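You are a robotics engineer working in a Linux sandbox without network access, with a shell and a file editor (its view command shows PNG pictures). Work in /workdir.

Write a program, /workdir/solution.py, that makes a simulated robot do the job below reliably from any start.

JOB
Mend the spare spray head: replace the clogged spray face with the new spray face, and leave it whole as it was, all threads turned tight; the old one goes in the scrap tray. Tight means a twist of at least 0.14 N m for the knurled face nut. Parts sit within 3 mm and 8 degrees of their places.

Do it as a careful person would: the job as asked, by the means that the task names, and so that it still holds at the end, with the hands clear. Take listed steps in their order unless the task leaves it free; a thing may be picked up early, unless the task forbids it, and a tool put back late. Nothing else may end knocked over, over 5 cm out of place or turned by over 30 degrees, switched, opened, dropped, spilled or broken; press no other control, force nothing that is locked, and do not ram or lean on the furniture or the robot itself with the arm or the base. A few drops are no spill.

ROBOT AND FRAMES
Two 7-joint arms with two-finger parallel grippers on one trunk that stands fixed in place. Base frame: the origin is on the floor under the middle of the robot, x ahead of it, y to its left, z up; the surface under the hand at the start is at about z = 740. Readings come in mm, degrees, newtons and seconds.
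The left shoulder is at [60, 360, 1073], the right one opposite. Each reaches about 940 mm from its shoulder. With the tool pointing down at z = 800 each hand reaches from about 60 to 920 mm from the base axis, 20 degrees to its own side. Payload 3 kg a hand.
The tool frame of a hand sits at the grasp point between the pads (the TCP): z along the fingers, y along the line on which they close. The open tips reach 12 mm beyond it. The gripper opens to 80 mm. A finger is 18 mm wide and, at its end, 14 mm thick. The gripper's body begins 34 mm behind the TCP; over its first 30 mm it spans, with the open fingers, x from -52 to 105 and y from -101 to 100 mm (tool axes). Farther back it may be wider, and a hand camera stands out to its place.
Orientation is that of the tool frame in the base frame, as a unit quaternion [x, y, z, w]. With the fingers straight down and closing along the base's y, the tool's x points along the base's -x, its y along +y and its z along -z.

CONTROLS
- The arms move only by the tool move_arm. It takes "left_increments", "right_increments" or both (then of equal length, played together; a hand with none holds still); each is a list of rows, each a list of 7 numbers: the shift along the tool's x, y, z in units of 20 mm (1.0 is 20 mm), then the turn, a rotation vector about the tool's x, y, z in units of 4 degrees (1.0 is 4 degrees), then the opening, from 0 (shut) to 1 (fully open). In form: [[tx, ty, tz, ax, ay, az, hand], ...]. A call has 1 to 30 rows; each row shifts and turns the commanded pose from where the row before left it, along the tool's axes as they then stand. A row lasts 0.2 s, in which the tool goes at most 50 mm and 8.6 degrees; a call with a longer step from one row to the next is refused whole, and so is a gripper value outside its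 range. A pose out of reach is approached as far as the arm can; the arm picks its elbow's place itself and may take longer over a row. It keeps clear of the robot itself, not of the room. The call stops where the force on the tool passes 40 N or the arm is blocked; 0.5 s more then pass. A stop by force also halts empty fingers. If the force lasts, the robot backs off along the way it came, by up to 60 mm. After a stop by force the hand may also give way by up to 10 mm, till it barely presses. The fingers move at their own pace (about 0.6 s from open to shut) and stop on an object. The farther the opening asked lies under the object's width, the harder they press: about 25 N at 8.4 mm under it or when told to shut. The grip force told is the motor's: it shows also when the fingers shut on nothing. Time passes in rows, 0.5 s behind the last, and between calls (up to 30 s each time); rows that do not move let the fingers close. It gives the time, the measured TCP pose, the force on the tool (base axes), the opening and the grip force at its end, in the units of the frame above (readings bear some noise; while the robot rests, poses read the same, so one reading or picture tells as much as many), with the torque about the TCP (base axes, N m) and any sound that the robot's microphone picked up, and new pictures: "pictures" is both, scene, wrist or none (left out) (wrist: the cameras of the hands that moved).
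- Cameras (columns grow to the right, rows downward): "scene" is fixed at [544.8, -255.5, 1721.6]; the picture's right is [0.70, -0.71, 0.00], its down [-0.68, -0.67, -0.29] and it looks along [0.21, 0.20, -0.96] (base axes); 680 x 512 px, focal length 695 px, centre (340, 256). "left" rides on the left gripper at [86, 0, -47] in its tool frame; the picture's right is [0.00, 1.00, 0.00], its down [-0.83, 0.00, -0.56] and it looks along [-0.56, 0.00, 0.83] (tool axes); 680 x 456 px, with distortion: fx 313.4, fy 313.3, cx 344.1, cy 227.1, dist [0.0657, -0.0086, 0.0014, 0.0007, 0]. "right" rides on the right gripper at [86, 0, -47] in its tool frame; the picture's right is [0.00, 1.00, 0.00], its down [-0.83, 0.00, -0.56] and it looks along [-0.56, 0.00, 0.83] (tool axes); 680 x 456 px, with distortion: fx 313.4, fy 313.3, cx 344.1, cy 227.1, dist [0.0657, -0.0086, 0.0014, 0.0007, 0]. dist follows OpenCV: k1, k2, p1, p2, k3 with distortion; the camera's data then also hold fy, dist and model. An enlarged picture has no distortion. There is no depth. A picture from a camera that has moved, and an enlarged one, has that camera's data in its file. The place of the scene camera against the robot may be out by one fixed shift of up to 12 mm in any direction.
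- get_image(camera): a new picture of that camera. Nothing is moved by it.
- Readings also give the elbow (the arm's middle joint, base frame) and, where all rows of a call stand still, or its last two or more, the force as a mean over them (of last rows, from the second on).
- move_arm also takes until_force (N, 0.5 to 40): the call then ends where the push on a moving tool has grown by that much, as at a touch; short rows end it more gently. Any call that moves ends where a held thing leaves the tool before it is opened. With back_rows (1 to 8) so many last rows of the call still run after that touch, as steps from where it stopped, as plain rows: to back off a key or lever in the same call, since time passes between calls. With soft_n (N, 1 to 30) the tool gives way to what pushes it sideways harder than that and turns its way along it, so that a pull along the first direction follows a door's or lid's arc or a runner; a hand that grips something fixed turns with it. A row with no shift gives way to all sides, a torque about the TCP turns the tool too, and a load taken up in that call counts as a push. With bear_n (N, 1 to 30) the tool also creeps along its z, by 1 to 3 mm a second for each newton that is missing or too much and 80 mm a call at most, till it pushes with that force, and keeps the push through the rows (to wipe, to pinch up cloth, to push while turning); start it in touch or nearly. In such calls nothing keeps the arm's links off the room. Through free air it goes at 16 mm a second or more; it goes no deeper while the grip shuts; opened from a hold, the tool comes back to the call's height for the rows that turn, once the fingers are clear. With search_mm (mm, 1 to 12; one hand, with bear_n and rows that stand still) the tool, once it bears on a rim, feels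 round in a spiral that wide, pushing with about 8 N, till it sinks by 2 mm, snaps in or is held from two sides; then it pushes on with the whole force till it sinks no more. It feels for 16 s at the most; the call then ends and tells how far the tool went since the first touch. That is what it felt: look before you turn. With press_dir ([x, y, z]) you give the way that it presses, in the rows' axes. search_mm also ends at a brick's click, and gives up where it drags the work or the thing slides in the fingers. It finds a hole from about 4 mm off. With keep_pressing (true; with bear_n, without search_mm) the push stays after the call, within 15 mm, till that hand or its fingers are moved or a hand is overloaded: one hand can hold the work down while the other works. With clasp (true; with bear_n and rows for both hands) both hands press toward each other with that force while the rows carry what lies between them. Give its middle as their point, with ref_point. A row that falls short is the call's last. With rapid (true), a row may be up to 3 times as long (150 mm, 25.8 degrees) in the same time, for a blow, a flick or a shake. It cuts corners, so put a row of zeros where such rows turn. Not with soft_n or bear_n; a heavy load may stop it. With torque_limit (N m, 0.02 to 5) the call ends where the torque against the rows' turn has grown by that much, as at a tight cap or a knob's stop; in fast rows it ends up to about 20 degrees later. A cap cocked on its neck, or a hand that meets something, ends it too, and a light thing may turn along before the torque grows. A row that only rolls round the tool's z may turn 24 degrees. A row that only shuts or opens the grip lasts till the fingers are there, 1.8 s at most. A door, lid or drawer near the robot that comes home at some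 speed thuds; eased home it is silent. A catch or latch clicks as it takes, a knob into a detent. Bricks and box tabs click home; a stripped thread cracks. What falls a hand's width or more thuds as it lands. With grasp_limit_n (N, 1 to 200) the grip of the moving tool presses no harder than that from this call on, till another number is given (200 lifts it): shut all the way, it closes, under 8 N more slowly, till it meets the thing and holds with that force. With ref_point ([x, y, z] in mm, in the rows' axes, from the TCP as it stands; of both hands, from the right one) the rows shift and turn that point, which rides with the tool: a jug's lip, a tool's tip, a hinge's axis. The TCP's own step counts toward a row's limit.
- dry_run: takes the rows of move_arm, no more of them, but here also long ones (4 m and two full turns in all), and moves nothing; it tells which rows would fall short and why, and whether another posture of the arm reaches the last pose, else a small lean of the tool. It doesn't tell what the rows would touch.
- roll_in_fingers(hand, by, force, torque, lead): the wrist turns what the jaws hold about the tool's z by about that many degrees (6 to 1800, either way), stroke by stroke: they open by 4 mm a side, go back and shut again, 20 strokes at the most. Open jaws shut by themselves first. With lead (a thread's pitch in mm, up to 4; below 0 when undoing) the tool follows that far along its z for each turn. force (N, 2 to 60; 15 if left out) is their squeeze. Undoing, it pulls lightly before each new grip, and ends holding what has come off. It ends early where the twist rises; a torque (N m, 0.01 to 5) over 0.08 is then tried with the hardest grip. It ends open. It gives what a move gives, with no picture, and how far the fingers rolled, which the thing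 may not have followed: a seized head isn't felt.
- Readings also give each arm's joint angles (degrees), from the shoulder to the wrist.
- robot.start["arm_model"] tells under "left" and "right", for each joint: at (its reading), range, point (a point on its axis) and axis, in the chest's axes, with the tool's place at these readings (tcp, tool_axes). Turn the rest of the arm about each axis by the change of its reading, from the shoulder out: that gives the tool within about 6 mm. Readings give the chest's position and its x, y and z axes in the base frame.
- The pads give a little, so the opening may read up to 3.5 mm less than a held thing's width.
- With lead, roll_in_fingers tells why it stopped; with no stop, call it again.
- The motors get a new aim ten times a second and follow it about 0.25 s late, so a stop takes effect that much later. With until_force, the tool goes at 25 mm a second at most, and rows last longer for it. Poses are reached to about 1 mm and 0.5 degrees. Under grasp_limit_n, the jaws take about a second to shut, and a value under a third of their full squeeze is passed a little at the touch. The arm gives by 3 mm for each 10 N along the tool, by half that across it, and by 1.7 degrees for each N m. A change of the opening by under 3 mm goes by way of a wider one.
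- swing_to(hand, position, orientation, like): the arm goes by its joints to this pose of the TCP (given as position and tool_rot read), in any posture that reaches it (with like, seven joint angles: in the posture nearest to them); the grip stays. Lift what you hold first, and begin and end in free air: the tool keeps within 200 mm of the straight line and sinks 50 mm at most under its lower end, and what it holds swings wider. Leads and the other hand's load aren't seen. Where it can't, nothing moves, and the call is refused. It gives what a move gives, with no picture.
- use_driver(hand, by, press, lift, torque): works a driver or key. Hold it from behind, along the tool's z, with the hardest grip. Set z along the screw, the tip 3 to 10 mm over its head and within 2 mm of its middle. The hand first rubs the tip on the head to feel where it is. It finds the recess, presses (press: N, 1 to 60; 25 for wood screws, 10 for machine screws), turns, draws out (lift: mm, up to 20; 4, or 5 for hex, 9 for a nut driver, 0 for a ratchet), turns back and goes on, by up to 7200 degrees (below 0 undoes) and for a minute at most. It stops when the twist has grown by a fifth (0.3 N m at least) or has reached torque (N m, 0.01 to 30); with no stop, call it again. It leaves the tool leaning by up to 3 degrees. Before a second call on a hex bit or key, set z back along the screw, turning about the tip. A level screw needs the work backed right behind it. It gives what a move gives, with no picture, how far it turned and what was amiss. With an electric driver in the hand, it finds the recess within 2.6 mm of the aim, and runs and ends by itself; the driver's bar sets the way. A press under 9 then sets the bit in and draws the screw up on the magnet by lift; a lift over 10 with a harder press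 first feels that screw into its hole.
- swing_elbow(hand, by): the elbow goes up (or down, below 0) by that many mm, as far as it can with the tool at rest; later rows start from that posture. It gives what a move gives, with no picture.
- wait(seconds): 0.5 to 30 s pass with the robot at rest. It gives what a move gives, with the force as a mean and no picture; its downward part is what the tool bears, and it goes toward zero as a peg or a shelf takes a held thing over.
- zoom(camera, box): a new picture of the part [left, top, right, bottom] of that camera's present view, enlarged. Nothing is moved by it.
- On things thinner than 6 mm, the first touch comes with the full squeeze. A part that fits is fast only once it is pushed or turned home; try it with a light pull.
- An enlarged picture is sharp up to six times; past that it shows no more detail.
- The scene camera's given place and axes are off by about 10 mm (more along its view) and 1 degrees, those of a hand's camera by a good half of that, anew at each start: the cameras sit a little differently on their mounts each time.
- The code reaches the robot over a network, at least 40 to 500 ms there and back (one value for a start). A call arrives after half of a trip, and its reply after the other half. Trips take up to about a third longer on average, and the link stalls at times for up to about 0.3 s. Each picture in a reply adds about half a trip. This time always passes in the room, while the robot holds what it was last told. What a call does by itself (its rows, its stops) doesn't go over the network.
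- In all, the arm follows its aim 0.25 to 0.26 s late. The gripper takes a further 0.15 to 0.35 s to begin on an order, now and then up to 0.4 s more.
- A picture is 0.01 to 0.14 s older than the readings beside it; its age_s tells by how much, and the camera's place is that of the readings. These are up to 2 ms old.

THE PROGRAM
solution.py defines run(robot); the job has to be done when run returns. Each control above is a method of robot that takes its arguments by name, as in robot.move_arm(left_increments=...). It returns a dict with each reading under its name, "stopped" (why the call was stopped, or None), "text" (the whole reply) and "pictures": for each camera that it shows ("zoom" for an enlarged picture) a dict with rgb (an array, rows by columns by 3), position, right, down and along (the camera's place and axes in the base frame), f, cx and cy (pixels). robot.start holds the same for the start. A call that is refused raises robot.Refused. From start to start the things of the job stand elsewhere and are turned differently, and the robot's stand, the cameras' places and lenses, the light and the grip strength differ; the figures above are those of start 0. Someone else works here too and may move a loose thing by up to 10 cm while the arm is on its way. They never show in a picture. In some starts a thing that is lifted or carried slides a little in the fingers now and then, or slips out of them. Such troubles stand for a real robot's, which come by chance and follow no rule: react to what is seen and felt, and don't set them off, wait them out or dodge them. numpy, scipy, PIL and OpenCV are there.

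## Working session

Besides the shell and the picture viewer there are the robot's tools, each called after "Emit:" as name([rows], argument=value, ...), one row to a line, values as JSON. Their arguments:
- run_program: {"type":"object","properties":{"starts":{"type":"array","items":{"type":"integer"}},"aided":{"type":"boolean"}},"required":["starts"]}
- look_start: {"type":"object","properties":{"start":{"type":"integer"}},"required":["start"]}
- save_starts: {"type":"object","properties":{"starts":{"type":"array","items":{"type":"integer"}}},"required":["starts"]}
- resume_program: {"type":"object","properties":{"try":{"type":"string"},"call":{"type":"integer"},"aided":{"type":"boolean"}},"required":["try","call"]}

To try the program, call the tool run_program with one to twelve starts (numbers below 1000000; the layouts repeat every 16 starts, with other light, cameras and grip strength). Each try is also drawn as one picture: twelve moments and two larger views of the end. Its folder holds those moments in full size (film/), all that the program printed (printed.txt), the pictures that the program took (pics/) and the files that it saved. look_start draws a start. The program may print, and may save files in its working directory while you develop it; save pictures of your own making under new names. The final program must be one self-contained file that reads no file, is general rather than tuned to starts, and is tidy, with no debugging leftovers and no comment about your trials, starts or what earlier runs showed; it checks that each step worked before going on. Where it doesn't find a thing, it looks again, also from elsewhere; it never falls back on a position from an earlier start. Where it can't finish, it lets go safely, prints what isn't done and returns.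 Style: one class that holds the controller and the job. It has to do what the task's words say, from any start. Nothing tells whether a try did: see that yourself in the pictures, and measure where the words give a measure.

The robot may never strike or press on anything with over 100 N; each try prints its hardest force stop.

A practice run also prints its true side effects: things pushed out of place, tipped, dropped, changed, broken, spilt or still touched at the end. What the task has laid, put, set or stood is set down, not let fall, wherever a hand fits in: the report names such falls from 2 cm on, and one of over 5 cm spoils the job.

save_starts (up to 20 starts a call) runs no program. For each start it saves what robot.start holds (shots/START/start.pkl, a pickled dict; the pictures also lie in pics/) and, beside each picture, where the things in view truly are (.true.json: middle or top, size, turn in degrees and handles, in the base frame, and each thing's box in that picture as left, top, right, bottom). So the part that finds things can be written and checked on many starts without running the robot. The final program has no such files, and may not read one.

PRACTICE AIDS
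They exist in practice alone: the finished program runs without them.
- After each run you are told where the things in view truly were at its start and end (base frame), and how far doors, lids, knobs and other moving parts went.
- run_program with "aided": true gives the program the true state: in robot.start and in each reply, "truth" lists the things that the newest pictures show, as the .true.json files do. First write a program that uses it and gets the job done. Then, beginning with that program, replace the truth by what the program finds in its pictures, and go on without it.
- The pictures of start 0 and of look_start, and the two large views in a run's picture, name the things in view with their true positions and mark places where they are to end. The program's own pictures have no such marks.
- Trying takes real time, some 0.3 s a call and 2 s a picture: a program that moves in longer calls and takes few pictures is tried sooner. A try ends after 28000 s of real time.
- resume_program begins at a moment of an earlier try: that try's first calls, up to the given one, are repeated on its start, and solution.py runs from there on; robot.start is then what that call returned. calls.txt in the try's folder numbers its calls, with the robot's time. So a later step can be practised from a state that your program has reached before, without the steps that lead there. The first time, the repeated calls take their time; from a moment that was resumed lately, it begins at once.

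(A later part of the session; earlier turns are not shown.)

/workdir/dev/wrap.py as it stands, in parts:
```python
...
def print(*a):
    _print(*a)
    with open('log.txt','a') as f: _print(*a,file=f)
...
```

```bash
cd /workdir; sed -n 960,1430p solution.py; cat build.sh; ls src dev | head -100
```

```text
                    and self.body_points(*pose)[:, 2].min() > TABLE_Z + 5):
                choice.room = min(20, self.clearance(self.hand_points(*pose, choice.opening), boxes))
                worth = (choice.room + 3 * min(0, choice.room - 4) - choice.cost
                         - abs(self.wrist_angle(*pose) - WRIST_MIDDLE) / 40)
                if choice.room > least and worth > most:
                    best, most = choice, worth
        return best

    @staticmethod
    def jaw_for(part, play=20):
        return min(80, 2 * part.radius + play)

    @staticmethod
    def lies_flat(part):
        return abs(part.axis[2]) > 0.99

    def leaning(self, yaw, lean):
        """The tool's orientation by its yaw and its lean about the jaws' line, which lifts the camera."""
        return self.spin(yaw) * DOWN * Rotation.from_euler("y", lean, degrees=True)

    @staticmethod
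    def lean_for(axis):
        """The lean that stands an axis, given in the tool frame, on end."""
        return (90 - np.degrees(np.arctan2(axis[0], axis[2]))) % 180 - 90

    def plan_grasp(self, part, wanted):
        """How to take a loose part: best along its axis and with the wanted hand, and not as was blocked before."""
        floor, flat = part.at[2] - self.depth(part, part.axis), self.lies_flat(part)
        if part is self.nut and floor > FACE_TOP_Z - 8:
            floor = max(floor, self.head[2] + self.ring.seat + self.ring.half)
        boxes, choices = self.obstacles(skip=part), []
        yaws = np.degrees(np.arctan2(part.axis[1], part.axis[0])) + np.arange(0, 360, 10)
        for yaw, lean in product(yaws, range(-35, 36 if flat else 56, 5)):
            turn = self.leaning(yaw, lean)
            crooked = abs(self.angle_between(turn.apply([0, 1, 0]), part.axis) - 90)
            if crooked > 16:
                continue
            tips = FINGER_TIP * np.cos(np.radians(lean)) + 9 * abs(np.sin(np.radians(lean)))
            position = part.at + (part.grip * UP if flat else -4 * turn.apply(UP))
            position[2] = max(position[2], floor + tips + 1.2)
            askew = self.lean_for(turn.inv().apply(part.axis))
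            blocked = sum(norm(position - place) < 15 and abs(turn.apply([0, 1, 0]) @ across) > 0.96
                          for place, across in self.blocked)
            for hand, play in product(HANDS, (20, 10, 6)):
                cost = (14 * (hand != wanted or abs(askew) > 4) + abs(askew - 9 * (not flat)) / 2
                        + 0.7 * (20 - play) + 30 * blocked + crooked)
                choices.append(Record(cost=cost, hand=hand, position=position, turn=turn,
                                      opening=self.jaw_for(part, play)))
        return self.best_of(choices, boxes[boxes[:, 6] > floor + 3], least=-8)

    def close_on(self, part):
        self.set_grip(0)
        if abs(self.reading("opening") + 0.8 - 2 * part.radius) > 3:
            self.set_grip(self.jaw_for(part))
            self.back_off(40)
            raise LookupError(f"the fingers missed the {part.name}")
        position, turn = self.pose()
        offset, axis = turn.inv().apply([part.at - position, part.axis]) * [1, 0, 1]
        self.loads[self.hand] = Record(part=part, offset=offset, axis=axis / norm(axis))

    def reach_round(self, part, position, turn, opening=None):
        """Lowers the open fingers round a part."""
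        self.opening[self.hand] = opening or self.jaw_for(part)
        above = np.r_[position[:2], part.at[2] + self.depth(part, part.axis) + FINGER_TIP + 8]
        if self.follow([(above, turn)], 12) or self.follow([(position + UP, turn)], 5, until_force=5):
            self.blocked.append((position, turn.apply([0, 1, 0])))
            self.rise(40)
            raise LookupError(f"the fingers met something at the {part.name}")
        self.settle(position, turn)

    def slide_clear(self, part):
        """Slides a part that lies too close to something toward more room, with the shut fingertips on it,
        or in it if it is the ring."""
        boxes, top = self.obstacles(skip=part), part.at + (self.depth(part, part.axis) + FINGER_TIP) * UP
        shifts = (45 if part is self.ring else 25) * np.array([self.heading(angle) for angle in range(0, 360, 15)])
        rooms = self.gaps(part.at + shifts, boxes[boxes[:, 6] > self.floor_at(part.at) + 3]).min(axis=1)
        touch = self.best_of([Record(cost=abs(lean), hand=hand, position=top, turn=self.leaning(yaw, lean), opening=0)
                              for hand, yaw, lean in product(HANDS, range(0, 360, 20), range(-30, 31, 15))], boxes)
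        if touch is None:
            raise RuntimeError(f"no hand can get at the {part.name}")
        self.switch(touch.hand)
        self.travel(top + 40 * UP, touch.turn)
        self.set_grip(0)
        self.rise(-80 if part is self.ring else -50, 3, until_force=3)
        self.follow([(self.pose()[0] + shifts[rooms.argmax()], touch.turn)], 3, **self.bearing_down(4))
        self.rise(50)
        part.sure, self.blocked = False, []

    def pick_up(self, part, wanted):
        """Takes a loose part up, with the wanted hand if that can be done. Its place is checked by a last look,
        or, where that look is hindered, by finding it in the same place twice."""
        earlier = np.inf
        for _ in range(4):
            if not part.sure:
                self.locate(part)
            grasp, before = self.plan_grasp(part, wanted), part.at
            if grasp is None or sum(norm(part.at - place) < 20 for place, _ in self.blocked) > 1:
                self.slide_clear(part)
                continue
            self.switch(grasp.hand)
            self.opening[self.hand] = 80
            self.travel(grasp.position + 60 * UP, grasp.turn)
            part.sure, earlier = self.read_part(part) or norm(before - earlier) < 3, before
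            if part.sure and norm(part.at - before) < 4:
                self.reach_round(part, grasp.position + (part.at - before) * [1, 1, 0], grasp.turn, grasp.opening)
                self.close_on(part)
                part.sure = self.lies_flat(part)
                self.rise(30)
                return
        raise LookupError(f"the {part.name} does not stay in its place")

    def put_poses(self, place, cost=0.0):
        """The ways to set the load down at a place, as nearly level as the gripper's body allows."""
        part, level, choices = self.load.part, self.lean_for(self.load.axis), []
        present = self.lean_and_yaw(self.pose()[1])[1]
        leans = {np.clip(level, -least, most) for least, most in ((35, 50), (24, 42), (15, 30))}
        for yaw, lean in product(range(-180, 180, 20), leans):
            turn = self.leaning(present + yaw, lean)
            middle = np.r_[place[:2], self.floor_at(place) + self.depth(part, turn.apply(self.load.axis))]
            choices.append(Record(cost=cost + abs(yaw) / 30 + abs(lean - level), hand=self.hand, turn=turn,
                                  position=middle - turn.apply(self.load.offset), opening=self.jaw_for(part, 14)))
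        return choices

    def set_down(self, put):
        """Lowers the load by feel at a planned pose and lets go; tells whether it found its floor there."""
        part = self.load.part
        self.travel(put.position + 42 * UP, put.turn)
        if not self.follow([(put.position + 12 * UP, put.turn)], 5, until_force=4):
            self.follow([(put.position - 8 * UP, put.turn)], 2, until_force=3)
        if self.pose()[0][2] > put.position[2] + 14:
            self.rise(40)
            return False
        self.set_grip(put.opening)
        part.sure = part.sure and abs(part.axis[2]) > 0.95
        part.at, part.axis = np.r_[part.at[:2], self.floor_at(part.at) + part.half], UP * np.sign(part.axis[2])
        self.rise(50)
        return True

    def park(self, hands=()):
        """Sets the load down on plain table nearby, where this hand and the given ones reach it upright."""
        part = self.load.part
        for _ in range(3):
            boxes = self.obstacles()
            plain = cv2.distanceTransform((~self.rough).astype(np.uint8), cv2.DIST_L2, 3) * MAP_STEP
            spots = np.c_[MAP[::10, ::10].reshape(-1, 2), np.full((MAP_CELLS // 10) ** 2, TABLE_Z)]
            room = np.minimum(plain[::10, ::10].ravel(), self.gaps(spots, boxes).min(axis=1))
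            stretch = np.max([norm(self.from_shoulder(hand, spots)[:, :2], axis=1)
                              for hand in (self.hand, *hands)], axis=0)
            cost = (norm(spots - part.at, axis=1) / 25 + np.maximum(0, 90 - room) / 4
                    + np.maximum(0, stretch - 680) / 12 + np.maximum(0, 500 - spots[:, 0]) / 8)
            cost[(room < part.radius + 20) | (stretch > 770)] = np.inf
            choices = [choice for i in np.argsort(cost)[:25] if cost[i] < np.inf
                       for choice in self.put_poses(spots[i], cost[i])]
            put = self.best_of(choices, boxes)
            if put is None:
                break
            if self.set_down(put):
                return
            self.rough |= norm(MAP - put.position[:2], axis=2) < 70
        raise RuntimeError(f"there is no room to set the {part.name} down")

    def point_across(self, middle, roll):
        """Turns the hand level, so that it points at a place between the two arms from 90 mm away."""
        side = SIDE[self.hand]
        self.travel(middle + [0, 200 * side, 0], DOWN)
        level = Rotation.from_euler("x", -90 * side, degrees=True) * DOWN
        rolled = level * self.spin(-roll * side)
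        if self.follow([(middle + [0, 120 * side, 0], level), (middle + [0, 90 * side, 0], rolled)], 20):
            raise LookupError("something is in the hand's way")

    def turn_over(self):
        """Passes the load to the other hand, which takes it from the opposite end."""
        part, giver = self.load.part, self.hand
        self.point_across(np.array([self.head[0] - 180, -90 * SIDE[giver], TABLE_Z + 175]), 0)
        self.hand = OTHER[giver]
        self.opening[self.hand] = self.jaw_for(part)
        self.point_across(part.at, 90)
        turn = self.pose()[1]
        grasp = part.at - turn.apply([0, 0, part.grip])
        if self.follow([(grasp - turn.apply([0, 0, 35]), turn)], 15) or self.follow([(grasp, turn)], 4, until_force=5):
            raise LookupError(f"the fingers met something at the {part.name}")
        self.settle(grasp, turn, 1.5)
        self.close_on(part)
        self.hand = giver
        self.set_grip(self.jaw_for(part))
        self.switch(OTHER[giver])

    def fetch(self, part):
        """Gets a loose part upright into the main hand. One that is out of its reach or on its side goes
        by way of the table, and one that is upside down by way of the other hand."""
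        for _ in range(6):
            if not part.sure:
                self.locate(part)
            self.pick_up(part, OTHER[self.main] if part.axis[2] == -1 else self.main)
            if part.sure and self.angle_between(self.load.axis, UP) < 5:
                self.turn_over()
            if part.sure and self.angle_between(self.load.axis, -UP) < 5 and self.hand == self.main:
                return
            self.park(HANDS if part.sure and self.load.axis[2] > 0 else [self.main])
        raise LookupError(f"the {part.name} does not get upright into the right hand")

    # ------------------------------------------------------------------ work on the head

    def over_head(self, wrist=0.0):
        """Brings the open main hand over the head, and measures the head."""
        self.switch(self.main)
        self.hover(self.head, 65, wrist)
        self.measure_head()

    def grip_on_head(self, part, wrist=0.0):
        self.over_head(wrist)
        self.reach_round(part, part.at + part.grip * UP, self.attitude(self.head, wrist))
        self.close_on(part)

    def comes_off(self):
        """Tries the held part with a light pull, and goes back if it is fast."""
        before = self.pose()[0][2]
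        self.rise(3.5, 2, hold=3)
        if self.pose()[0][2] > before + 1.5 and self.reading("mean force")[2] > -3.5:
            return True
        self.rise(-3.5, 2)
        return False

    def grip_nut_anew(self, wrist, height):
        """Lets go of the nut, winds the wrist to that angle and grips it again at a height over its seat."""
        nut = self.nut
        self.set_grip(36)
        self.roll(SIDE[self.hand] * (self.wrist_angle(self.hand, *self.pose()) - wrist), lead=0)
        nut.at = self.head + (nut.seat + height) * UP
        self.settle(nut.at + nut.grip * UP, self.attitude(self.head, wrist), 1.0)
        self.close_on(nut)

    def wound_for(self, way):
        """The wrist angle from which a stroke that tightens (1) or undoes (-1) begins."""
        return WRIST_MIDDLE + way * SIDE[self.main] * STROKE / 2

    def unscrew(self):
        self.grip_on_head(self.nut, self.wound_for(-1))
        for stroke in range(1, 17):
            self.roll(-STROKE)
            height = stroke * PITCH * STROKE / 360
            if height > THREAD - 1.5 and self.comes_off():
                return
            self.grip_nut_anew(self.wound_for(-1), min(height, THREAD))
        raise RuntimeError("the nut does not come off")

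    def take_off(self, part):
        """Takes a part off the head and lifts it clear of the stud."""
        if part is self.nut:
            self.unscrew()
        else:
            self.grip_on_head(part)
            self.rise(10, 2)
        part.on_head = False
        self.rise(self.head[2] + STUD_TOP + 10 + part.half - part.at[2], 8)

    def lower_onto_head(self, part, wrist, entry, rest):
        """Brings the load over the head and lowers it by feel. Its underside meets the head at the
        height entry if it is off the middle, and it comes to rest with its middle at the height rest."""
        self.travel(self.head + (88 if part is self.ring else 60) * UP, self.attitude(self.head, wrist))
        self.measure_head()
        self.measure_load()
        turn = self.turn_onto(part.axis, UP) * self.pose()[1]
        home = self.head + rest * UP - turn.apply(self.load.offset)
        rim = home + (entry + part.half - rest) * UP
        self.follow([(rim + 15 * UP, turn), (rim + 3 * UP, turn)], 10)
        self.settle(rim + 3 * UP, turn, 0.6)
        self.rise(home[2] - rim[2] - 6, 3, until_force=4)
        for _ in range(3):
            if self.pose()[0][2] > home[2] + 3:
                self.press(8, 3, search_mm=4)
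                self.set_head(np.r_[part.at[:2], self.head[2]])
        if self.pose()[0][2] > home[2] + 3:
            self.rise(rim[2] + 15 - self.pose()[0][2], 5)
            raise LookupError(f"the {part.name} does not go onto the head")

    def let_go_on_head(self, part):
        part.on_head = True
        self.set_grip(self.jaw_for(part))
        self.rise(self.head[2] + 40 - self.pose()[0][2])

    def tighten(self, twist):
        """Turns the snug nut on slowly; tells whether it bore that twist before the pads slid over its knurl."""
        present = np.mean([self.robot.wait(seconds=0.5)[f"{self.hand}_torque"][2] for _ in range(3)])
        return self.roll(60, step=3, torque_limit=max(0.02, float(twist - present)))

    def screw_on(self):
        """Runs the nut down in quick strokes, and tightens it from where it resists."""
        for stroke in range(1, 17):
            height = max(0.0, THREAD - stroke * PITCH * STROKE / 360)
            if self.roll(STROKE, torque_limit=SNUG):
                self.grip_nut_anew(self.wound_for(1), height)
                if self.tighten(TIGHT):
                    self.tighten(FIRM)
                    return
            self.grip_nut_anew(self.wound_for(1), height)
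        raise LookupError("the nut does not get tight")

    def nut_height(self):
        """How far the nut stands over its seat, felt with the shut fingertips."""
        top = self.head + (self.nut.seat + self.nut.half + FINGER_TIP) * UP
        self.follow([(top + 12 * UP, self.pose()[1])])
        self.set_grip(0)
        self.rise(-16, 2, until_force=3)
        height = self.pose()[0][2] - top[2]
        self.rise(20)
        return height

    # ------------------------------------------------------------------ the job

    def prepare(self, _):
        views = self.find_head()
        self.main = self.nearest_hand(self.head)
        for hand in sorted(HANDS, key=lambda hand: hand == self.main):
            self.switch(hand)
            self.calibrate()
        self.map_table(views)
        self.new.at = next(iter(self.likely_places(self.new, views)), None)
        self.new.sure = self.new.at is not None

    def draw_head_near(self):
        """Slides the valve a little nearer by its head, if the upright hand cannot reach that."""
        for _ in range(3):
            way = self.from_shoulder(self.main, self.head) * [1, 1, 0]
            beyond = norm(way) - EASY_REACH
            if beyond < 5:
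                return
            if beyond > 42:
                break
            self.over_head()
            turn = self.attitude(self.head, 0, 5 + beyond / 3)
            self.reach_round(self.ring, self.ring.at + 3 * UP, turn)
            self.set_grip(0)
            self.follow([(self.pose()[0] - (beyond + 3) * way / norm(way), turn)], 3)
            self.set_grip(80)
            self.set_head(np.r_[self.pose()[0][:2], self.head[2]])
            self.rise(50)
            self.over_head()
        raise RuntimeError("the spray head is out of reach")

    def strip(self, part):
        """Gets a part off the head and out of the way."""
        if part.on_head:
            self.draw_head_near()
            self.take_off(part)
        elif norm((part.at - self.head)[:2]) < 70 and part.at[2] > TABLE_Z + 50:
            self.pick_up(part, self.main)
        if self.load:
            self.park()

    def scrap(self, old):
        """Sets the old face down in the tray, by way of the table if only the other hand reaches that."""
        if self.tray is None:
            self.look_for_tray()
        hand = self.nearest_hand(self.tray.at)
        if old.on_head:
            self.take_off(old)
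        elif self.within(self.tray, TRAY, old.at, 20) and self.plan_grasp(old, hand) is None:
            return
        else:
            self.pick_up(old, hand)
        put = self.plan_put_in_tray()
        if put is None:
            self.park([hand])
            self.pick_up(old, hand)
            put = self.plan_put_in_tray()
        if put is None or not self.set_down(put):
            self.tray = None
            raise LookupError("the way into the tray is not free")
        self.hover(old.at, 150)
        self.tray = self.find_tray([self.look()])
        if not (self.read_part(old) and self.within(self.tray, TRAY, old.at, old.radius)):
            raise LookupError(f"the {old.name} is not seen in the tray")

    def plan_put_in_tray(self):
        inward = -self.heading(self.bearing(self.hand, self.tray.at))
        choices = [choice for shift in (0, 8, 16)
                   for choice in self.put_poses(self.tray.at + shift * inward, shift / 4)]
        return self.best_of(choices, self.obstacles())

    def look_for_tray(self):
        for attempt in range(len(VANTAGES)):
            self.map_table(self.survey(attempt))
            if self.tray:
                return
        raise RuntimeError("the scrap tray is not found")

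    def fit_face(self, new):
        if not new.on_head:
            self.fetch(new)
            self.lower_onto_head(new, 0, STUD_TOP, new.seat)
            self.press(10)
            self.let_go_on_head(new)
        self.over_head()

    def fit_ring(self, ring):
        self.fetch(ring)
        self.heard = ""
        self.lower_onto_head(ring, 0, 0, ring.seat)
        for force in (10, 16, 22):
            self.press(force)
            if "snap" in self.heard:
                return self.let_go_on_head(ring)
        self.rise(45, 5)
        raise LookupError(f"the {ring.name} does not snap home")

    def fit_nut(self, nut):
        if nut.on_head:
            self.take_off(nut)
        else:
            self.fetch(nut)
        self.lower_onto_head(nut, self.wound_for(1), STUD_TOP, nut.seat + THREAD)
        self.press(3)
        nut.on_head = True
        self.rise(-1)
        self.screw_on()
        self.let_go_on_head(nut)
        if self.nut_height() > 1.5:
            raise LookupError("the nut is tight above its seat")

    def recover(self, part):
        """Frees the hands after a trouble, and finds the head and the part again."""
        holder = next((hand for hand in HANDS if self.loads[hand]), self.hand)
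        self.hand = OTHER[holder]
        self.switch(holder)
        if self.load and self.load.part.on_head:
            self.let_go_on_head(self.load.part)
        elif self.load:
            self.park()
        if part and self.head_lost:
            self.map_table(self.find_head())
        if part and not part.on_head:
            self.locate(part)

    def attempt(self, step, part):
        for tried in range(TRIES):
            try:
                if tried:
                    self.recover(part)
                return step(part)
            except (LookupError, ValueError, cv2.error) as trouble:
                print(f"Trying again: {trouble}.")
        raise RuntimeError("it went wrong too often")

    def mend(self):
        steps = [("find the spray head", self.prepare, None),
                 ("take the nut off", self.strip, self.nut),
                 ("take the bumper ring off", self.strip, self.ring),
                 ("put the clogged face in the scrap tray", self.scrap, self.old),
                 ("fit the new face", self.fit_face, self.new),
                 ("fit the bumper ring", self.fit_ring, self.ring),
                 ("turn the nut tight", self.fit_nut, self.nut)]
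        try:
            while steps:
                self.attempt(*steps[0][1:])
                steps.pop(0)
        except (RuntimeError, self.robot.Refused) as trouble:
            print(f"Stopped: {trouble}. Not done: {'; '.join(step[0] for step in steps)}.")
        self.withdraw()

    def withdraw(self):
        """Sets down whatever is held, and takes the hand clear of the work."""
        for leave in (lambda: self.recover(None), self.rest):
            try:
                leave()
            except (LookupError, RuntimeError, self.robot.Refused) as trouble:
                print(f"While leaving: {trouble}.")


def run(robot):
    SprayHeadRepair(robot).mend()
#!/bin/bash
# usage: build.sh [final | dev [extra files]]
cd /workdir
if [ "$1" = final ]; then cat src/a_head.py <(echo) src/b_vision.py src/c_motion.py src/d_look.py src/e_job.py src/z_tail.py > solution.py
else shift; cat src/a_head.py <(echo) src/b_vision.py src/c_motion.py src/d_look.py src/e_job.py dev/wrap.py "$@" dev/tail.py > solution.py; fi
python3 -m py_compile solution.py && wc -l solution.py; python3 -m pyflakes solution.py 2>/dev/null; rm -rf __pycache__
dev:
base.py
brief.sh
cal1.npy
exp_angle.py
exp_corner.py
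exp_drop.py
exp_drop2.py
exp_flip.py
exp_tighten.py
exp_twist.py
final_v1.py
final_v2.py
geo.py
ik.py
lib.py
mock.py
mont.py
ortho.py
ov.py
reg.py
replay.py
src_v1
sum.sh
tail.py
tv.py
tv2.py
tv3.py
tv4.py
wrap.py

src:
a_head.py
b_vision.py
c_motion.py
d_look.py
e_job.py
z_tail.py
```

```bash
cd /workdir; cat > solution.py <<'EOF'
def run(robot):
    print(robot.start.get("stopped"))
    print(robot.start.get("text"))
EOF
ls runs/041_start48008/pics | head -120 | tr '\n' ' '; sed -n 180,260p runs/041_start48008/calls.txt | tr '\n' ';'
```

```text
000_left.json 000_left.png 000_right.json 000_right.png 000_scene.json 000_scene.png 002_left.json 002_left.png 006_right.json 006_right.png 008_zoom.json 008_zoom.png 009_zoom.json 009_zoom.png 013_zoom.json 013_zoom.png 016_zoom.json 016_zoom.png 018_zoom.json 018_zoom.png 021_zoom.json 021_zoom.png 025_zoom.json 025_zoom.png 028_zoom.json 028_zoom.png 030_zoom.json 030_zoom.png 033_zoom.json 033_zoom.png 036_zoom.json 036_zoom.png 104_zoom.json 104_zoom.png 119_zoom.json 119_zoom.png 137_right.json 137_right.png 138_zoom.json 138_zoom.png 140_zoom.json 140_zoom.png 143_zoom.json 143_zoom.png 151_zoom.json 151_zoom.png 152_zoom.json 152_zoom.png 164_zoom.json 164_zoom.png 166_zoom.json 166_zoom.png 175_zoom.json 175_zoom.png 177_zoom.json 177_zoom.png 179_zoom.json 179_zoom.png 180_right.json 180_right.png 183_zoom.json 183_zoom.png 185_zoom.json 185_zoom.png 187_zoom.json 187_zoom.png 197_zoom.json 197_zoom.png 198_zoom.json 198_zoom.png 208_zoom.json 208_zoom.png 216_zoom.json 216_zoom.png 217_zoom.json 217_zoom.png 180 310.8 s move_arm;181 315.5 s move_arm;182 315.6 s zoom;183 315.8 s zoom;184 317.5 s move_arm;185 318.3 s move_arm;186 319.6 s move_arm;187 324.4 s move_arm;188 326.6 s move_arm;189 327.4 s move_arm;190 330.0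 s move_arm;191 331.6 s move_arm;192 334.4 s move_arm;193 335.2 s move_arm;194 336.0 s move_arm;195 337.0 s move_arm;196 340.2 s move_arm;197 341.8 s move_arm;198 344.6 s move_arm;199 345.8 s move_arm;200 348.9 s move_arm;201 350.6 s move_arm;202 353.1 s move_arm;203 353.9 s move_arm;204 355.1 s move_arm;205 357.8 s move_arm;206 359.5 s move_arm;207 362.3 s move_arm;208 363.5 s move_arm;209 366.1 s move_arm;210 367.5 s move_arm;211 370.1 s move_arm;212 371.2 s move_arm;213 373.9 s move_arm;214 375.5 s move_arm;215 378.1 s move_arm;216 378.9 s move_arm;217 379.7 s move_arm;218 380.9 s move_arm;219 383.5 s move_arm;220 385.5 s move_arm;221 388.3 s move_arm;222 389.5 s move_arm;223 392.0 s move_arm;224 393.0 s move_arm;225 395.2 s move_arm;226 396.0 s move_arm;227 396.8 s move_arm;228 398.0 s move_arm;229 399.1 s wait;230 400.2 s wait;231 401.2 s wait;232 405.8 s move_arm;233 407.0 s move_arm;234 408.3 s move_arm;235 409.1 s move_arm;236 410.5 s move_arm;237 413.1 s move_arm;238 414.8 s move_arm;239 417.7 s move_arm;240 418.5 s move_arm;241 419.7 s move_arm;242 420.6 s move_arm;243 421.8 s move_arm;244 422.6 s move_arm;245 423.4 s move_arm;246 424.6 s move_arm;247 425.7 s wait;248 426.8 s wait;249 427.9 s wait;250 430.4 s move_arm;251 431.5 s wait;252 432.6 s wait;253 433.7 s wait;254 436.3 s move_arm;255 437.4 s move_arm;256 438.4 s move_arm;257 439.2 s move_arm;258 440.9 s move_arm;259 443.2 s move_arm;260 444.2 s move_arm;
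```

Emit:
resume_program(try="041_start48008", call=141)

```text
start 48008: the program ran to its end; ended at 245 s after 0 calls; force stops 0; side effects: none; picture: runs/042_start48008/film.png
truly, at the start (base frame, mm): spare spray valve middle [639.0, -39.0, 791.0], turned -65.0 degrees; new spray face middle [589.0, 192.0, 746.0], turned 18.0 degrees; bumper ring middle [622.0, -3.0, 820.0], turned -65.0 degrees; knurled face nut middle [622.0, -3.0, 840.0], turned -65.0 degrees; clogged spray face middle [622.0, -3.0, 824.0], turned -65.0 degrees; scrap top [733.0, -261.0, 744.0], turned -94.0 degrees; scrap tray middle [733.0, -261.0, 756.0], turned -94.0 degrees; spare parts pan middle [705.0, 200.0, 747.0], turned -90.0 degrees
truly, at the end (base frame, mm): spare spray valve middle [638.0, -39.0, 791.0], turned -64.0 degrees; new spray face middle [622.0, -3.0, 824.0], turned -130.0 degrees; bumper ring middle [485.0, 0.0, 754.0], turned -62.0 degrees; knurled face nut middle [501.0, 99.0, 750.0], turned -118.0 degrees; clogged spray face middle [738.0, -266.0, 750.0], turned -64.0 degrees; scrap top [733.0, -261.0, 744.0], turned -94.0 degrees; scrap tray middle [733.0, -261.0, 756.0], turned -94.0 degrees; spare parts pan middle [705.0, 200.0, 747.0], turned -90.0 degrees; blue tape gun middle [663.0, 695.0, 769.0], turned 5.0 degrees; spray head leaflet middle [931.0, 22.0, 873.0], turned -86.0 degrees
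None
time: 244.5
left_position: [468.3, 521.0, 999.9]
left_tool_rot: [-0.002, 1.0, 0.0, -0.003]
left_contact_force: [-0.6, 0.6, 0.2]
left_mean force: [0.12, -0.13, 0.23]
left_torque: [-0.03, 0.01, -0.02]
left_opening: 80.0
left_grasp_force: 0.1
left_joint angles: [-31.4, -13.2, 9.9, 144.4, 2.8, 49.0, -23.4]
left_elbow: [73.3, 352.5, 1400.3]
right_position: [500.2, -98.8, 755.6]
right_tool_rot: [-0.341, 0.94, 0.0, -0.001]
right_contact_force: [-0.4, -0.6, 0.4]
right_mean force: [-0.25, -0.03, -0.17]
right_torque: [-0.05, -0.02, 0.0]
right_opening: 79.9
right_grasp_force: 0.2
right_joint angles: [18.7, 30.9, 9.6, 131.9, -15.9, 18.3, 2.2]
right_elbow: [274.6, -271.7, 1302.1]
right joints allow a turn about the tool's z of: [170.0, -240.0]
chest position: [0.1, 0.0, 1073.0]
chest axes: [[1.0, 0.0, 0.0], [0.0, 1.0, 0.0], [0.0, 0.0, 1.0]]
```

Emit:
resume_program(try="041_start48008", call=174)

```text
start 48008: the program ran to its end; ended at 305 s after 0 calls; force stops 0; side effects: none; picture: runs/043_start48008/film.png
truly, at the start (base frame, mm): spare spray valve middle [639.0, -39.0, 791.0], turned -65.0 degrees; new spray face middle [589.0, 192.0, 746.0], turned 18.0 degrees; bumper ring middle [622.0, -3.0, 820.0], turned -65.0 degrees; knurled face nut middle [622.0, -3.0, 840.0], turned -65.0 degrees; clogged spray face middle [622.0, -3.0, 824.0], turned -65.0 degrees; scrap top [733.0, -261.0, 744.0], turned -94.0 degrees; scrap tray middle [733.0, -261.0, 756.0], turned -94.0 degrees; spare parts pan middle [705.0, 200.0, 747.0], turned -90.0 degrees
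truly, at the end (base frame, mm): spare spray valve middle [638.0, -39.0, 791.0], turned -64.0 degrees; new spray face middle [621.0, -3.0, 824.0], turned -132.0 degrees; bumper ring middle [621.0, -3.0, 820.0], turned -49.0 degrees; knurled face nut middle [501.0, 99.0, 750.0], turned -118.0 degrees; clogged spray face middle [738.0, -266.0, 750.0], turned -64.0 degrees; scrap top [733.0, -261.0, 744.0], turned -94.0 degrees; spare parts pan middle [705.0, 200.0, 747.0], turned -90.0 degrees; blue tape gun middle [663.0, 695.0, 769.0], turned 5.0 degrees; spray head leaflet middle [931.0, 22.0, 873.0], turned -86.0 degrees; scrap tray middle [733.0, -261.0, 756.0], turned -94.0 degrees
None
time: 304.7
left_position: [469.4, 520.6, 999.7]
left_tool_rot: [-0.002, 1.0, -0.001, 0.002]
left_contact_force: [-0.7, 0.6, 0.2]
left_torque: [0.02, -0.03, 0.04]
left_opening: 80.0
left_grasp_force: 0.1
left_joint angles: [-31.2, -13.2, 9.7, 144.5, 3.2, 48.5, -23.6]
left_elbow: [74.0, 350.4, 1396.8]
right_position: [499.7, 101.1, 817.7]
right_tool_rot: [-0.499, 0.866, 0.001, 0.002]
right_contact_force: [-1.3, -0.8, 0.1]
right_torque: [-0.02, -0.05, 0.02]
right_opening: 79.2
right_grasp_force: 0.0
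right_joint angles: [33.7, 36.6, 13.1, 107.1, -12.7, 37.4, -5.5]
right_elbow: [258.1, -208.1, 1277.6]
right joints allow a turn about the tool's z of: [160.0, -230.0]
chest position: [-0.1, 0.0, 1073.0]
chest axes: [[1.0, 0.0, 0.0002], [0.0, 1.0, 0.0], [-0.0002, 0.0, 1.0]]
```

```bash
cd /workdir; ./build.sh final; diff solution.py dev/final_v2.py && echo same; cat dev/wrap.py dev/tail.py; echo ------; cat dev/replay.py | head -60; cat runs/043_start48008/calls.txt | head -5; ls runs/043_start48008
```

```text
1430 solution.py
same


import time as _time, pickle as _pickle, traceback as _tb
np.set_printoptions(precision=1, suppress=True, linewidth=200)
def _r(x):
    if isinstance(x, Record): return getattr(x,'name',None) or '{'+' '.join(f'{k}={_r(v)}' for k,v in vars(x).items() if k in('at','axis','fit','miss','hand','position','room','yaw','score','tint'))+'}'
    if isinstance(x, np.ndarray): return (str(x.round(2).tolist()) if abs(x).max()<=1.001 else str(x.round(1).tolist())) if x.size<8 else 'arr'
    if isinstance(x, Rotation): return 'R'+str((x*DOWN.inv()).as_euler('xyz',degrees=True).round().tolist())
    if isinstance(x, (list,tuple)): return '['+','.join(_r(y) for y in x[:4])+']'
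    if isinstance(x, (float,np.floating)): return f'{x:.2f}'
    return str(x)[:40]
_print=print
def print(*a):
    _print(*a)
    with open('log.txt','a') as f: _print(*a,file=f)
class Dev(SprayHeadRepair):
    level=0; truth={}; nview=0; seen={}
    def __init__(self,robot):
        me=self
        class P:
            def __getattr__(_,n):
                f=getattr(robot,n)
                if n not in('zoom','get_image','swing_to'): return f
                def g(**k):
                    r=f(**k); me.take_truth(r)
                    if n=='swing_to': me.note('SWING',r['time'],r[k['hand']+'_joint angles'],r['stopped'])
                    return r
                return g
        super().__init__(P())
    def note(self,*a):
        with open('log.txt','a') as f: f.write(' '*self.level+' '.join(str(x) for x in a)+'\n')
    def tr(self,*names):
        return ' '.join(f"{k[:9]}{[int(x) for x in t['centre']]}y{t['yaw']:.0f}t{t.get('tilt')}" for k,t in self.truth.items() if 'centre' in t and any(n in k for n in names))
    def take_truth(self,r):
        for t in r.get('truth',[]) or []:
            self.truth[t['name']]=t
            if 'centre' in t:
                o=Dev.seen.get(t['name']); Dev.seen[t['name']]=t
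                if any(l and l.part.name==t['name'] for l in self.loads.values()): Dev.seen.pop(t['name'])
                elif o and norm(np.array(o['centre'])-t['centre'])>4: self.note('MOVED',t['name'],o['centre'],t['centre'],t['yaw']-o['yaw'],'tilt',t.get('tilt'))
        for l in self.loads.values():
            if l: Dev.seen.pop(l.part.name,None)
    def play(self,rows,**o):
        try: return super().play(rows,**o)
        finally:
            L=self.state; h=self.hand; p,R=self.pose(); self.truth={}; self.take_truth(L)
            e=self.lean_and_yaw(R); e=[*e[0][:2],e[1]]
            ex=' | '.join(l[:150] for l in L['text'].split('\n') if not l.startswith(('time','left','right','chest','stops so far')))
            if 'heard' in L['text'] and 'heard' not in L: ex+=str(list(L))
            F=L.get(h+'_mean force',L[h+'_contact_force']); j=L[h+'_joint angles']
            names=[self.load.part.name[:7]] if self.load else []
            self.note(f". t{L['time']:.0f} n{len(rows)} {h[0]} {p[0]:.1f},{p[1]:.1f},{p[2]:.1f} e{e[0]:.1f},{e[1]:.1f},{e[2]:.0f} F{F[0]:.1f},{F[1]:.1f},{F[2]:.1f} Tz{L[h+'_torque'][2]} o{L[h+'_opening']} g{L[h+'_grasp_force']} j{j[2]:.0f},{j[3]:.0f},{j[4]:.0f},{j[5]:.0f},{j[6]:.0f} el{L[h+'_elbow'][2]:.0f} {ex} {self.tr(*names)}")
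    def as_view(self,picture,hand):
        v=super().as_view(picture,hand); Dev.nview+=1
        _pickle.dump(dict(pic=picture,hand=hand,mount=self.mount[hand].copy(),grey=self.grey[hand],opening=self.opening[hand],pose=(self.pose()[0],self.pose()[1].as_quat()),truth=dict(self.truth)),open(f'v{Dev.nview:03d}.pkl','wb'))
        self.note('view',Dev.nview); return v
def _wrap(name):
    f=getattr(Dev,name)
    def g(self,*a,**k):
        self.note('>',name,*[_r(x) for x in a if not (isinstance(x,Record) and hasattr(x,'rgb'))]); Dev.level+=1; t=_time.process_time()
        try: r=f(self,*a,**k)
        finally: Dev.level-=1
        extra=''
        if name in('read_part','examine'): extra=_r(a[0].at)+_r(a[0].axis)+' true '+self.tr(a[0].name[:7])
        if name in('measure_load','close_on'): extra='offset '+_r(self.load.offset)+_r(self.load.axis)+' at '+_r(self.load.part.at)+' true '+self.tr(self.load.part.name[:7])
        if name in('measure_head','calibrate'): extra=_r(self.head)+str(self.mount[self.hand].round(2).tolist())+' true '+self.tr('face','valve','ring','nut')
        if name=='map_table': extra=f'leaf{_r(self.leaflet)} tray{_r(self.tray)} pan{_r(self.pan)}'
        if r is not None or extra: self.note('<',name,_r(r),extra,f'cpu{_time.process_time()-t:.1f}')
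        return r
    setattr(Dev,name,g)
def _wrap_all():
    for n in 'prepare find_head calibrate map_table measure_head read_part locate measure_load plan_grasp close_on pick_up set_down park fetch unscrew take_off lower_onto_head press fit_face fit_ring fit_nut tighten scrap comes_off fit_outline likely_places survey hover let_go_on_head draw_head_near nut_height recover screw_on turn_over point_across point_down examine read_outline find_tray slide_clear'.split():
        if hasattr(Dev,n): _wrap(n)

_wrap_all()
def run(robot):
    try: Dev(robot).mend()
    except Exception: print(_tb.format_exc())
------
exec(open('/workdir/dev/lib.py').read())
def pic(run,name):
    f=f'/workdir/runs/{run}/pics/{name}'
    d=json.load(open(f+'.json')); d['rgb']=np.array(Image.open(f+'.png').convert('RGB')); return d
def job(run,hand,cal,head):
    J=SprayHeadRepair(Record(start=pickle.load(open('/workdir/shots/0/start.pkl','rb'))))
    J.hand=hand; J.grey[hand]=np.median(pic(run,'000_'+hand)['rgb'].reshape(-1,3),axis=0)
    J.plate=Record(yaw=0,at=None); J.set_head(np.array(head,float))
    it=iter(cal); J.hover=lambda *a,**k:None; J.look=lambda *a:J.as_view(pic(run,next(it)),hand)
    J.calibrate(); print(J.head,J.mount[hand]); return J
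1 1.4 s move_arm
2 1.5 s get_image
3 4.8 s move_arm
4 6.4 s move_arm
5 6.5 s get_image
calls.txt
film
film.png
printed.txt
solution.py
```

```bash
cd /workdir; cat > solution.py <<'EOF'
def run(robot):
    print(robot.start.get("stopped"))
    print("\n".join(l for l in robot.start.get("text").split("\n") if not l.startswith(("left", "chest"))))
EOF
tail -5 runs/041_start48008/calls.txt; grep -rh "stops so far" runs/*/printed.txt runs/*/log.txt 2>/dev/null | sort | uniq -c | head
```

```text
258 440.9 s move_arm
259 443.2 s move_arm
260 444.2 s move_arm
261 445.2 s move_arm
262 450.6 s move_arm
      2 carry t199 p469.9,-100.4,889.1 e-0.1,-0.0,-0 F-0.9,0.0,0.7 Tz-0.03 o0.0 g0.0 j3,7=14,54 stops so far: 1, the hardest at 40 N 
      2 carry t228 p610.1,-49.1,880.4 e-0.1,0.2,90 F0.3,-0.8,-0.1 Tz-0.03 o0.0 g19.0 j3,7=-85,91 stops so far: 1, the hardest at 40 N new spray[731, -86, 746]y-29t0
      2 down t184 p610.5,-48.7,854.4 e0.2,-0.2,-0 F0.0,-0.4,-0.3 Tz0.02 o0.0 g0.1 j3,7=10,42 stops so far: 1, the hardest at 40 N | stopped in row 4 (left hand): the force on the tool changed by as much as was asked; the commanded pose now li spare spr[613, -88, 791]y-86t0 clogged s[610, -49, 824]y-86t0
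      2 down t189 p611.7,-48.2,854.2 e-0.0,0.1,-0 F-0.1,0.6,0.1 Tz0.01 o0.0 g0.1 j3,7=10,42 stops so far: 1, the hardest at 40 N | stopped in row 4 (left hand): the force on the tool changed by as much as was asked; the commanded pose now li spare spr[613, -88, 791]y-86t0 clogged s[610, -49, 824]y-86t0
      2 down t195 p609.4,-45.9,854.2 e-0.1,0.1,-0 F0.5,-0.4,0.4 Tz0.01 o0.0 g0.0 j3,7=10,41 stops so far: 1, the hardest at 40 N | stopped in row 4 (left hand): the force on the tool changed by as much as was asked; the commanded pose now li spare spr[613, -88, 791]y-86t0 clogged s[610, -49, 824]y-86t0
      2 down t234 p610.4,-48.8,854.2 e0.1,-0.1,-0 F-0.6,-0.4,0.1 Tz0.01 o0.0 g19.5 j3,7=-80,2 stops so far: 1, the hardest at 40 N | stopped in row 4 (left hand): the force on the tool changed by as much as was asked; the commanded pose now li spare spr[613, -88, 791]y-86t0 new spray[731, -86, 746]y-29t0
      2 down t253 p611.8,-48.5,849.5 e-0.2,0.0,0 F0.6,0.2,0.5 Tz0.01 o58.9 g24.9 j3,7=-79,2 stops so far: 1, the hardest at 40 N | stopped in row 5 (left hand): the force on the tool changed by as much as was asked; the commanded pose now li spare spr[613, -88, 791]y-86t0 new spray[731, -86, 746]y-29t0 bumper ri[612, -49, 844]y99t180
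      2 down t287 p610.0,-48.2,854.2 e-0.2,-0.3,40 F0.5,-0.1,0.1 Tz0.0 o0.0 g5.2 j3,7=-80,42 stops so far: 1, the hardest at 40 N | stopped in row 7 (left hand): the force on the tool changed by as much as was asked; the commanded pose now li spare spr[613, -88, 791]y-86t0 knurled f[487, -55, 750]y105t0
      2 grip t224 p652.5,-62.0,894.7 e-0.2,-0.1,114 F0.1,0.1,-0.1 Tz0.04 o0.0 g18.6 j3,7=-93,119 stops so far: 1, the hardest at 40 N new spray[731, -86, 746]y-29t0 spray hea[963, -121, 873]y-85t0
      2 hover [0, 0, 0] t183 p610.5,-48.7,857.8 e0.2,-0.2,-0 F1.3,-0.2,-0.2 Tz-0.01 o0.0 g0.1 j3,7=10,42 stops so far: 1, the hardest at 40 N clogged s[610, -49, 824]y-86t0
```

Emit:
resume_program(try="041_start48008", call=260)

```text
start 48008: the program ran to its end; ended at 447 s after 0 calls; force stops 0; side effects: none; picture: runs/044_start48008/film.png
truly, at the start (base frame, mm): spare spray valve middle [639.0, -39.0, 791.0], turned -65.0 degrees; new spray face middle [589.0, 192.0, 746.0], turned 18.0 degrees; bumper ring middle [622.0, -3.0, 820.0], turned -65.0 degrees; knurled face nut middle [622.0, -3.0, 840.0], turned -65.0 degrees; clogged spray face middle [622.0, -3.0, 824.0], turned -65.0 degrees; scrap top [733.0, -261.0, 744.0], turned -94.0 degrees; scrap tray middle [733.0, -261.0, 756.0], turned -94.0 degrees; spare parts pan middle [705.0, 200.0, 747.0], turned -90.0 degrees
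truly, at the end (base frame, mm): spare spray valve middle [638.0, -38.0, 791.0], turned -65.0 degrees; new spray face middle [621.0, -2.0, 824.0], turned -132.0 degrees; bumper ring middle [621.0, -2.0, 820.0], turned -50.0 degrees; knurled face nut middle [621.0, -2.0, 840.0], turned -2.0 degrees; clogged spray face middle [738.0, -266.0, 750.0], turned -64.0 degrees; scrap top [733.0, -261.0, 744.0], turned -94.0 degrees; spare parts pan middle [705.0, 200.0, 747.0], turned -90.0 degrees; spray head leaflet middle [931.0, 22.0, 873.0], turned -86.0 degrees; scrap tray middle [733.0, -261.0, 756.0], turned -94.0 degrees; blue tape gun middle [663.0, 695.0, 769.0], turned 5.0 degrees
None
time: 447.3
right_position: [620.9, -2.0, 883.6]
right_tool_rot: [0.99, -0.143, -0.001, -0.001]
right_contact_force: [-0.9, -1.0, -0.2]
right_torque: [0.0, -0.01, 0.02]
right_opening: 0.0
right_grasp_force: 21.8
right_joint angles: [1.9, 39.0, 35.2, 99.1, -27.6, 50.9, -114.5]
right_elbow: [307.1, -308.1, 1274.6]
right joints allow a turn about the tool's z of: [280.0, -110.0]
```

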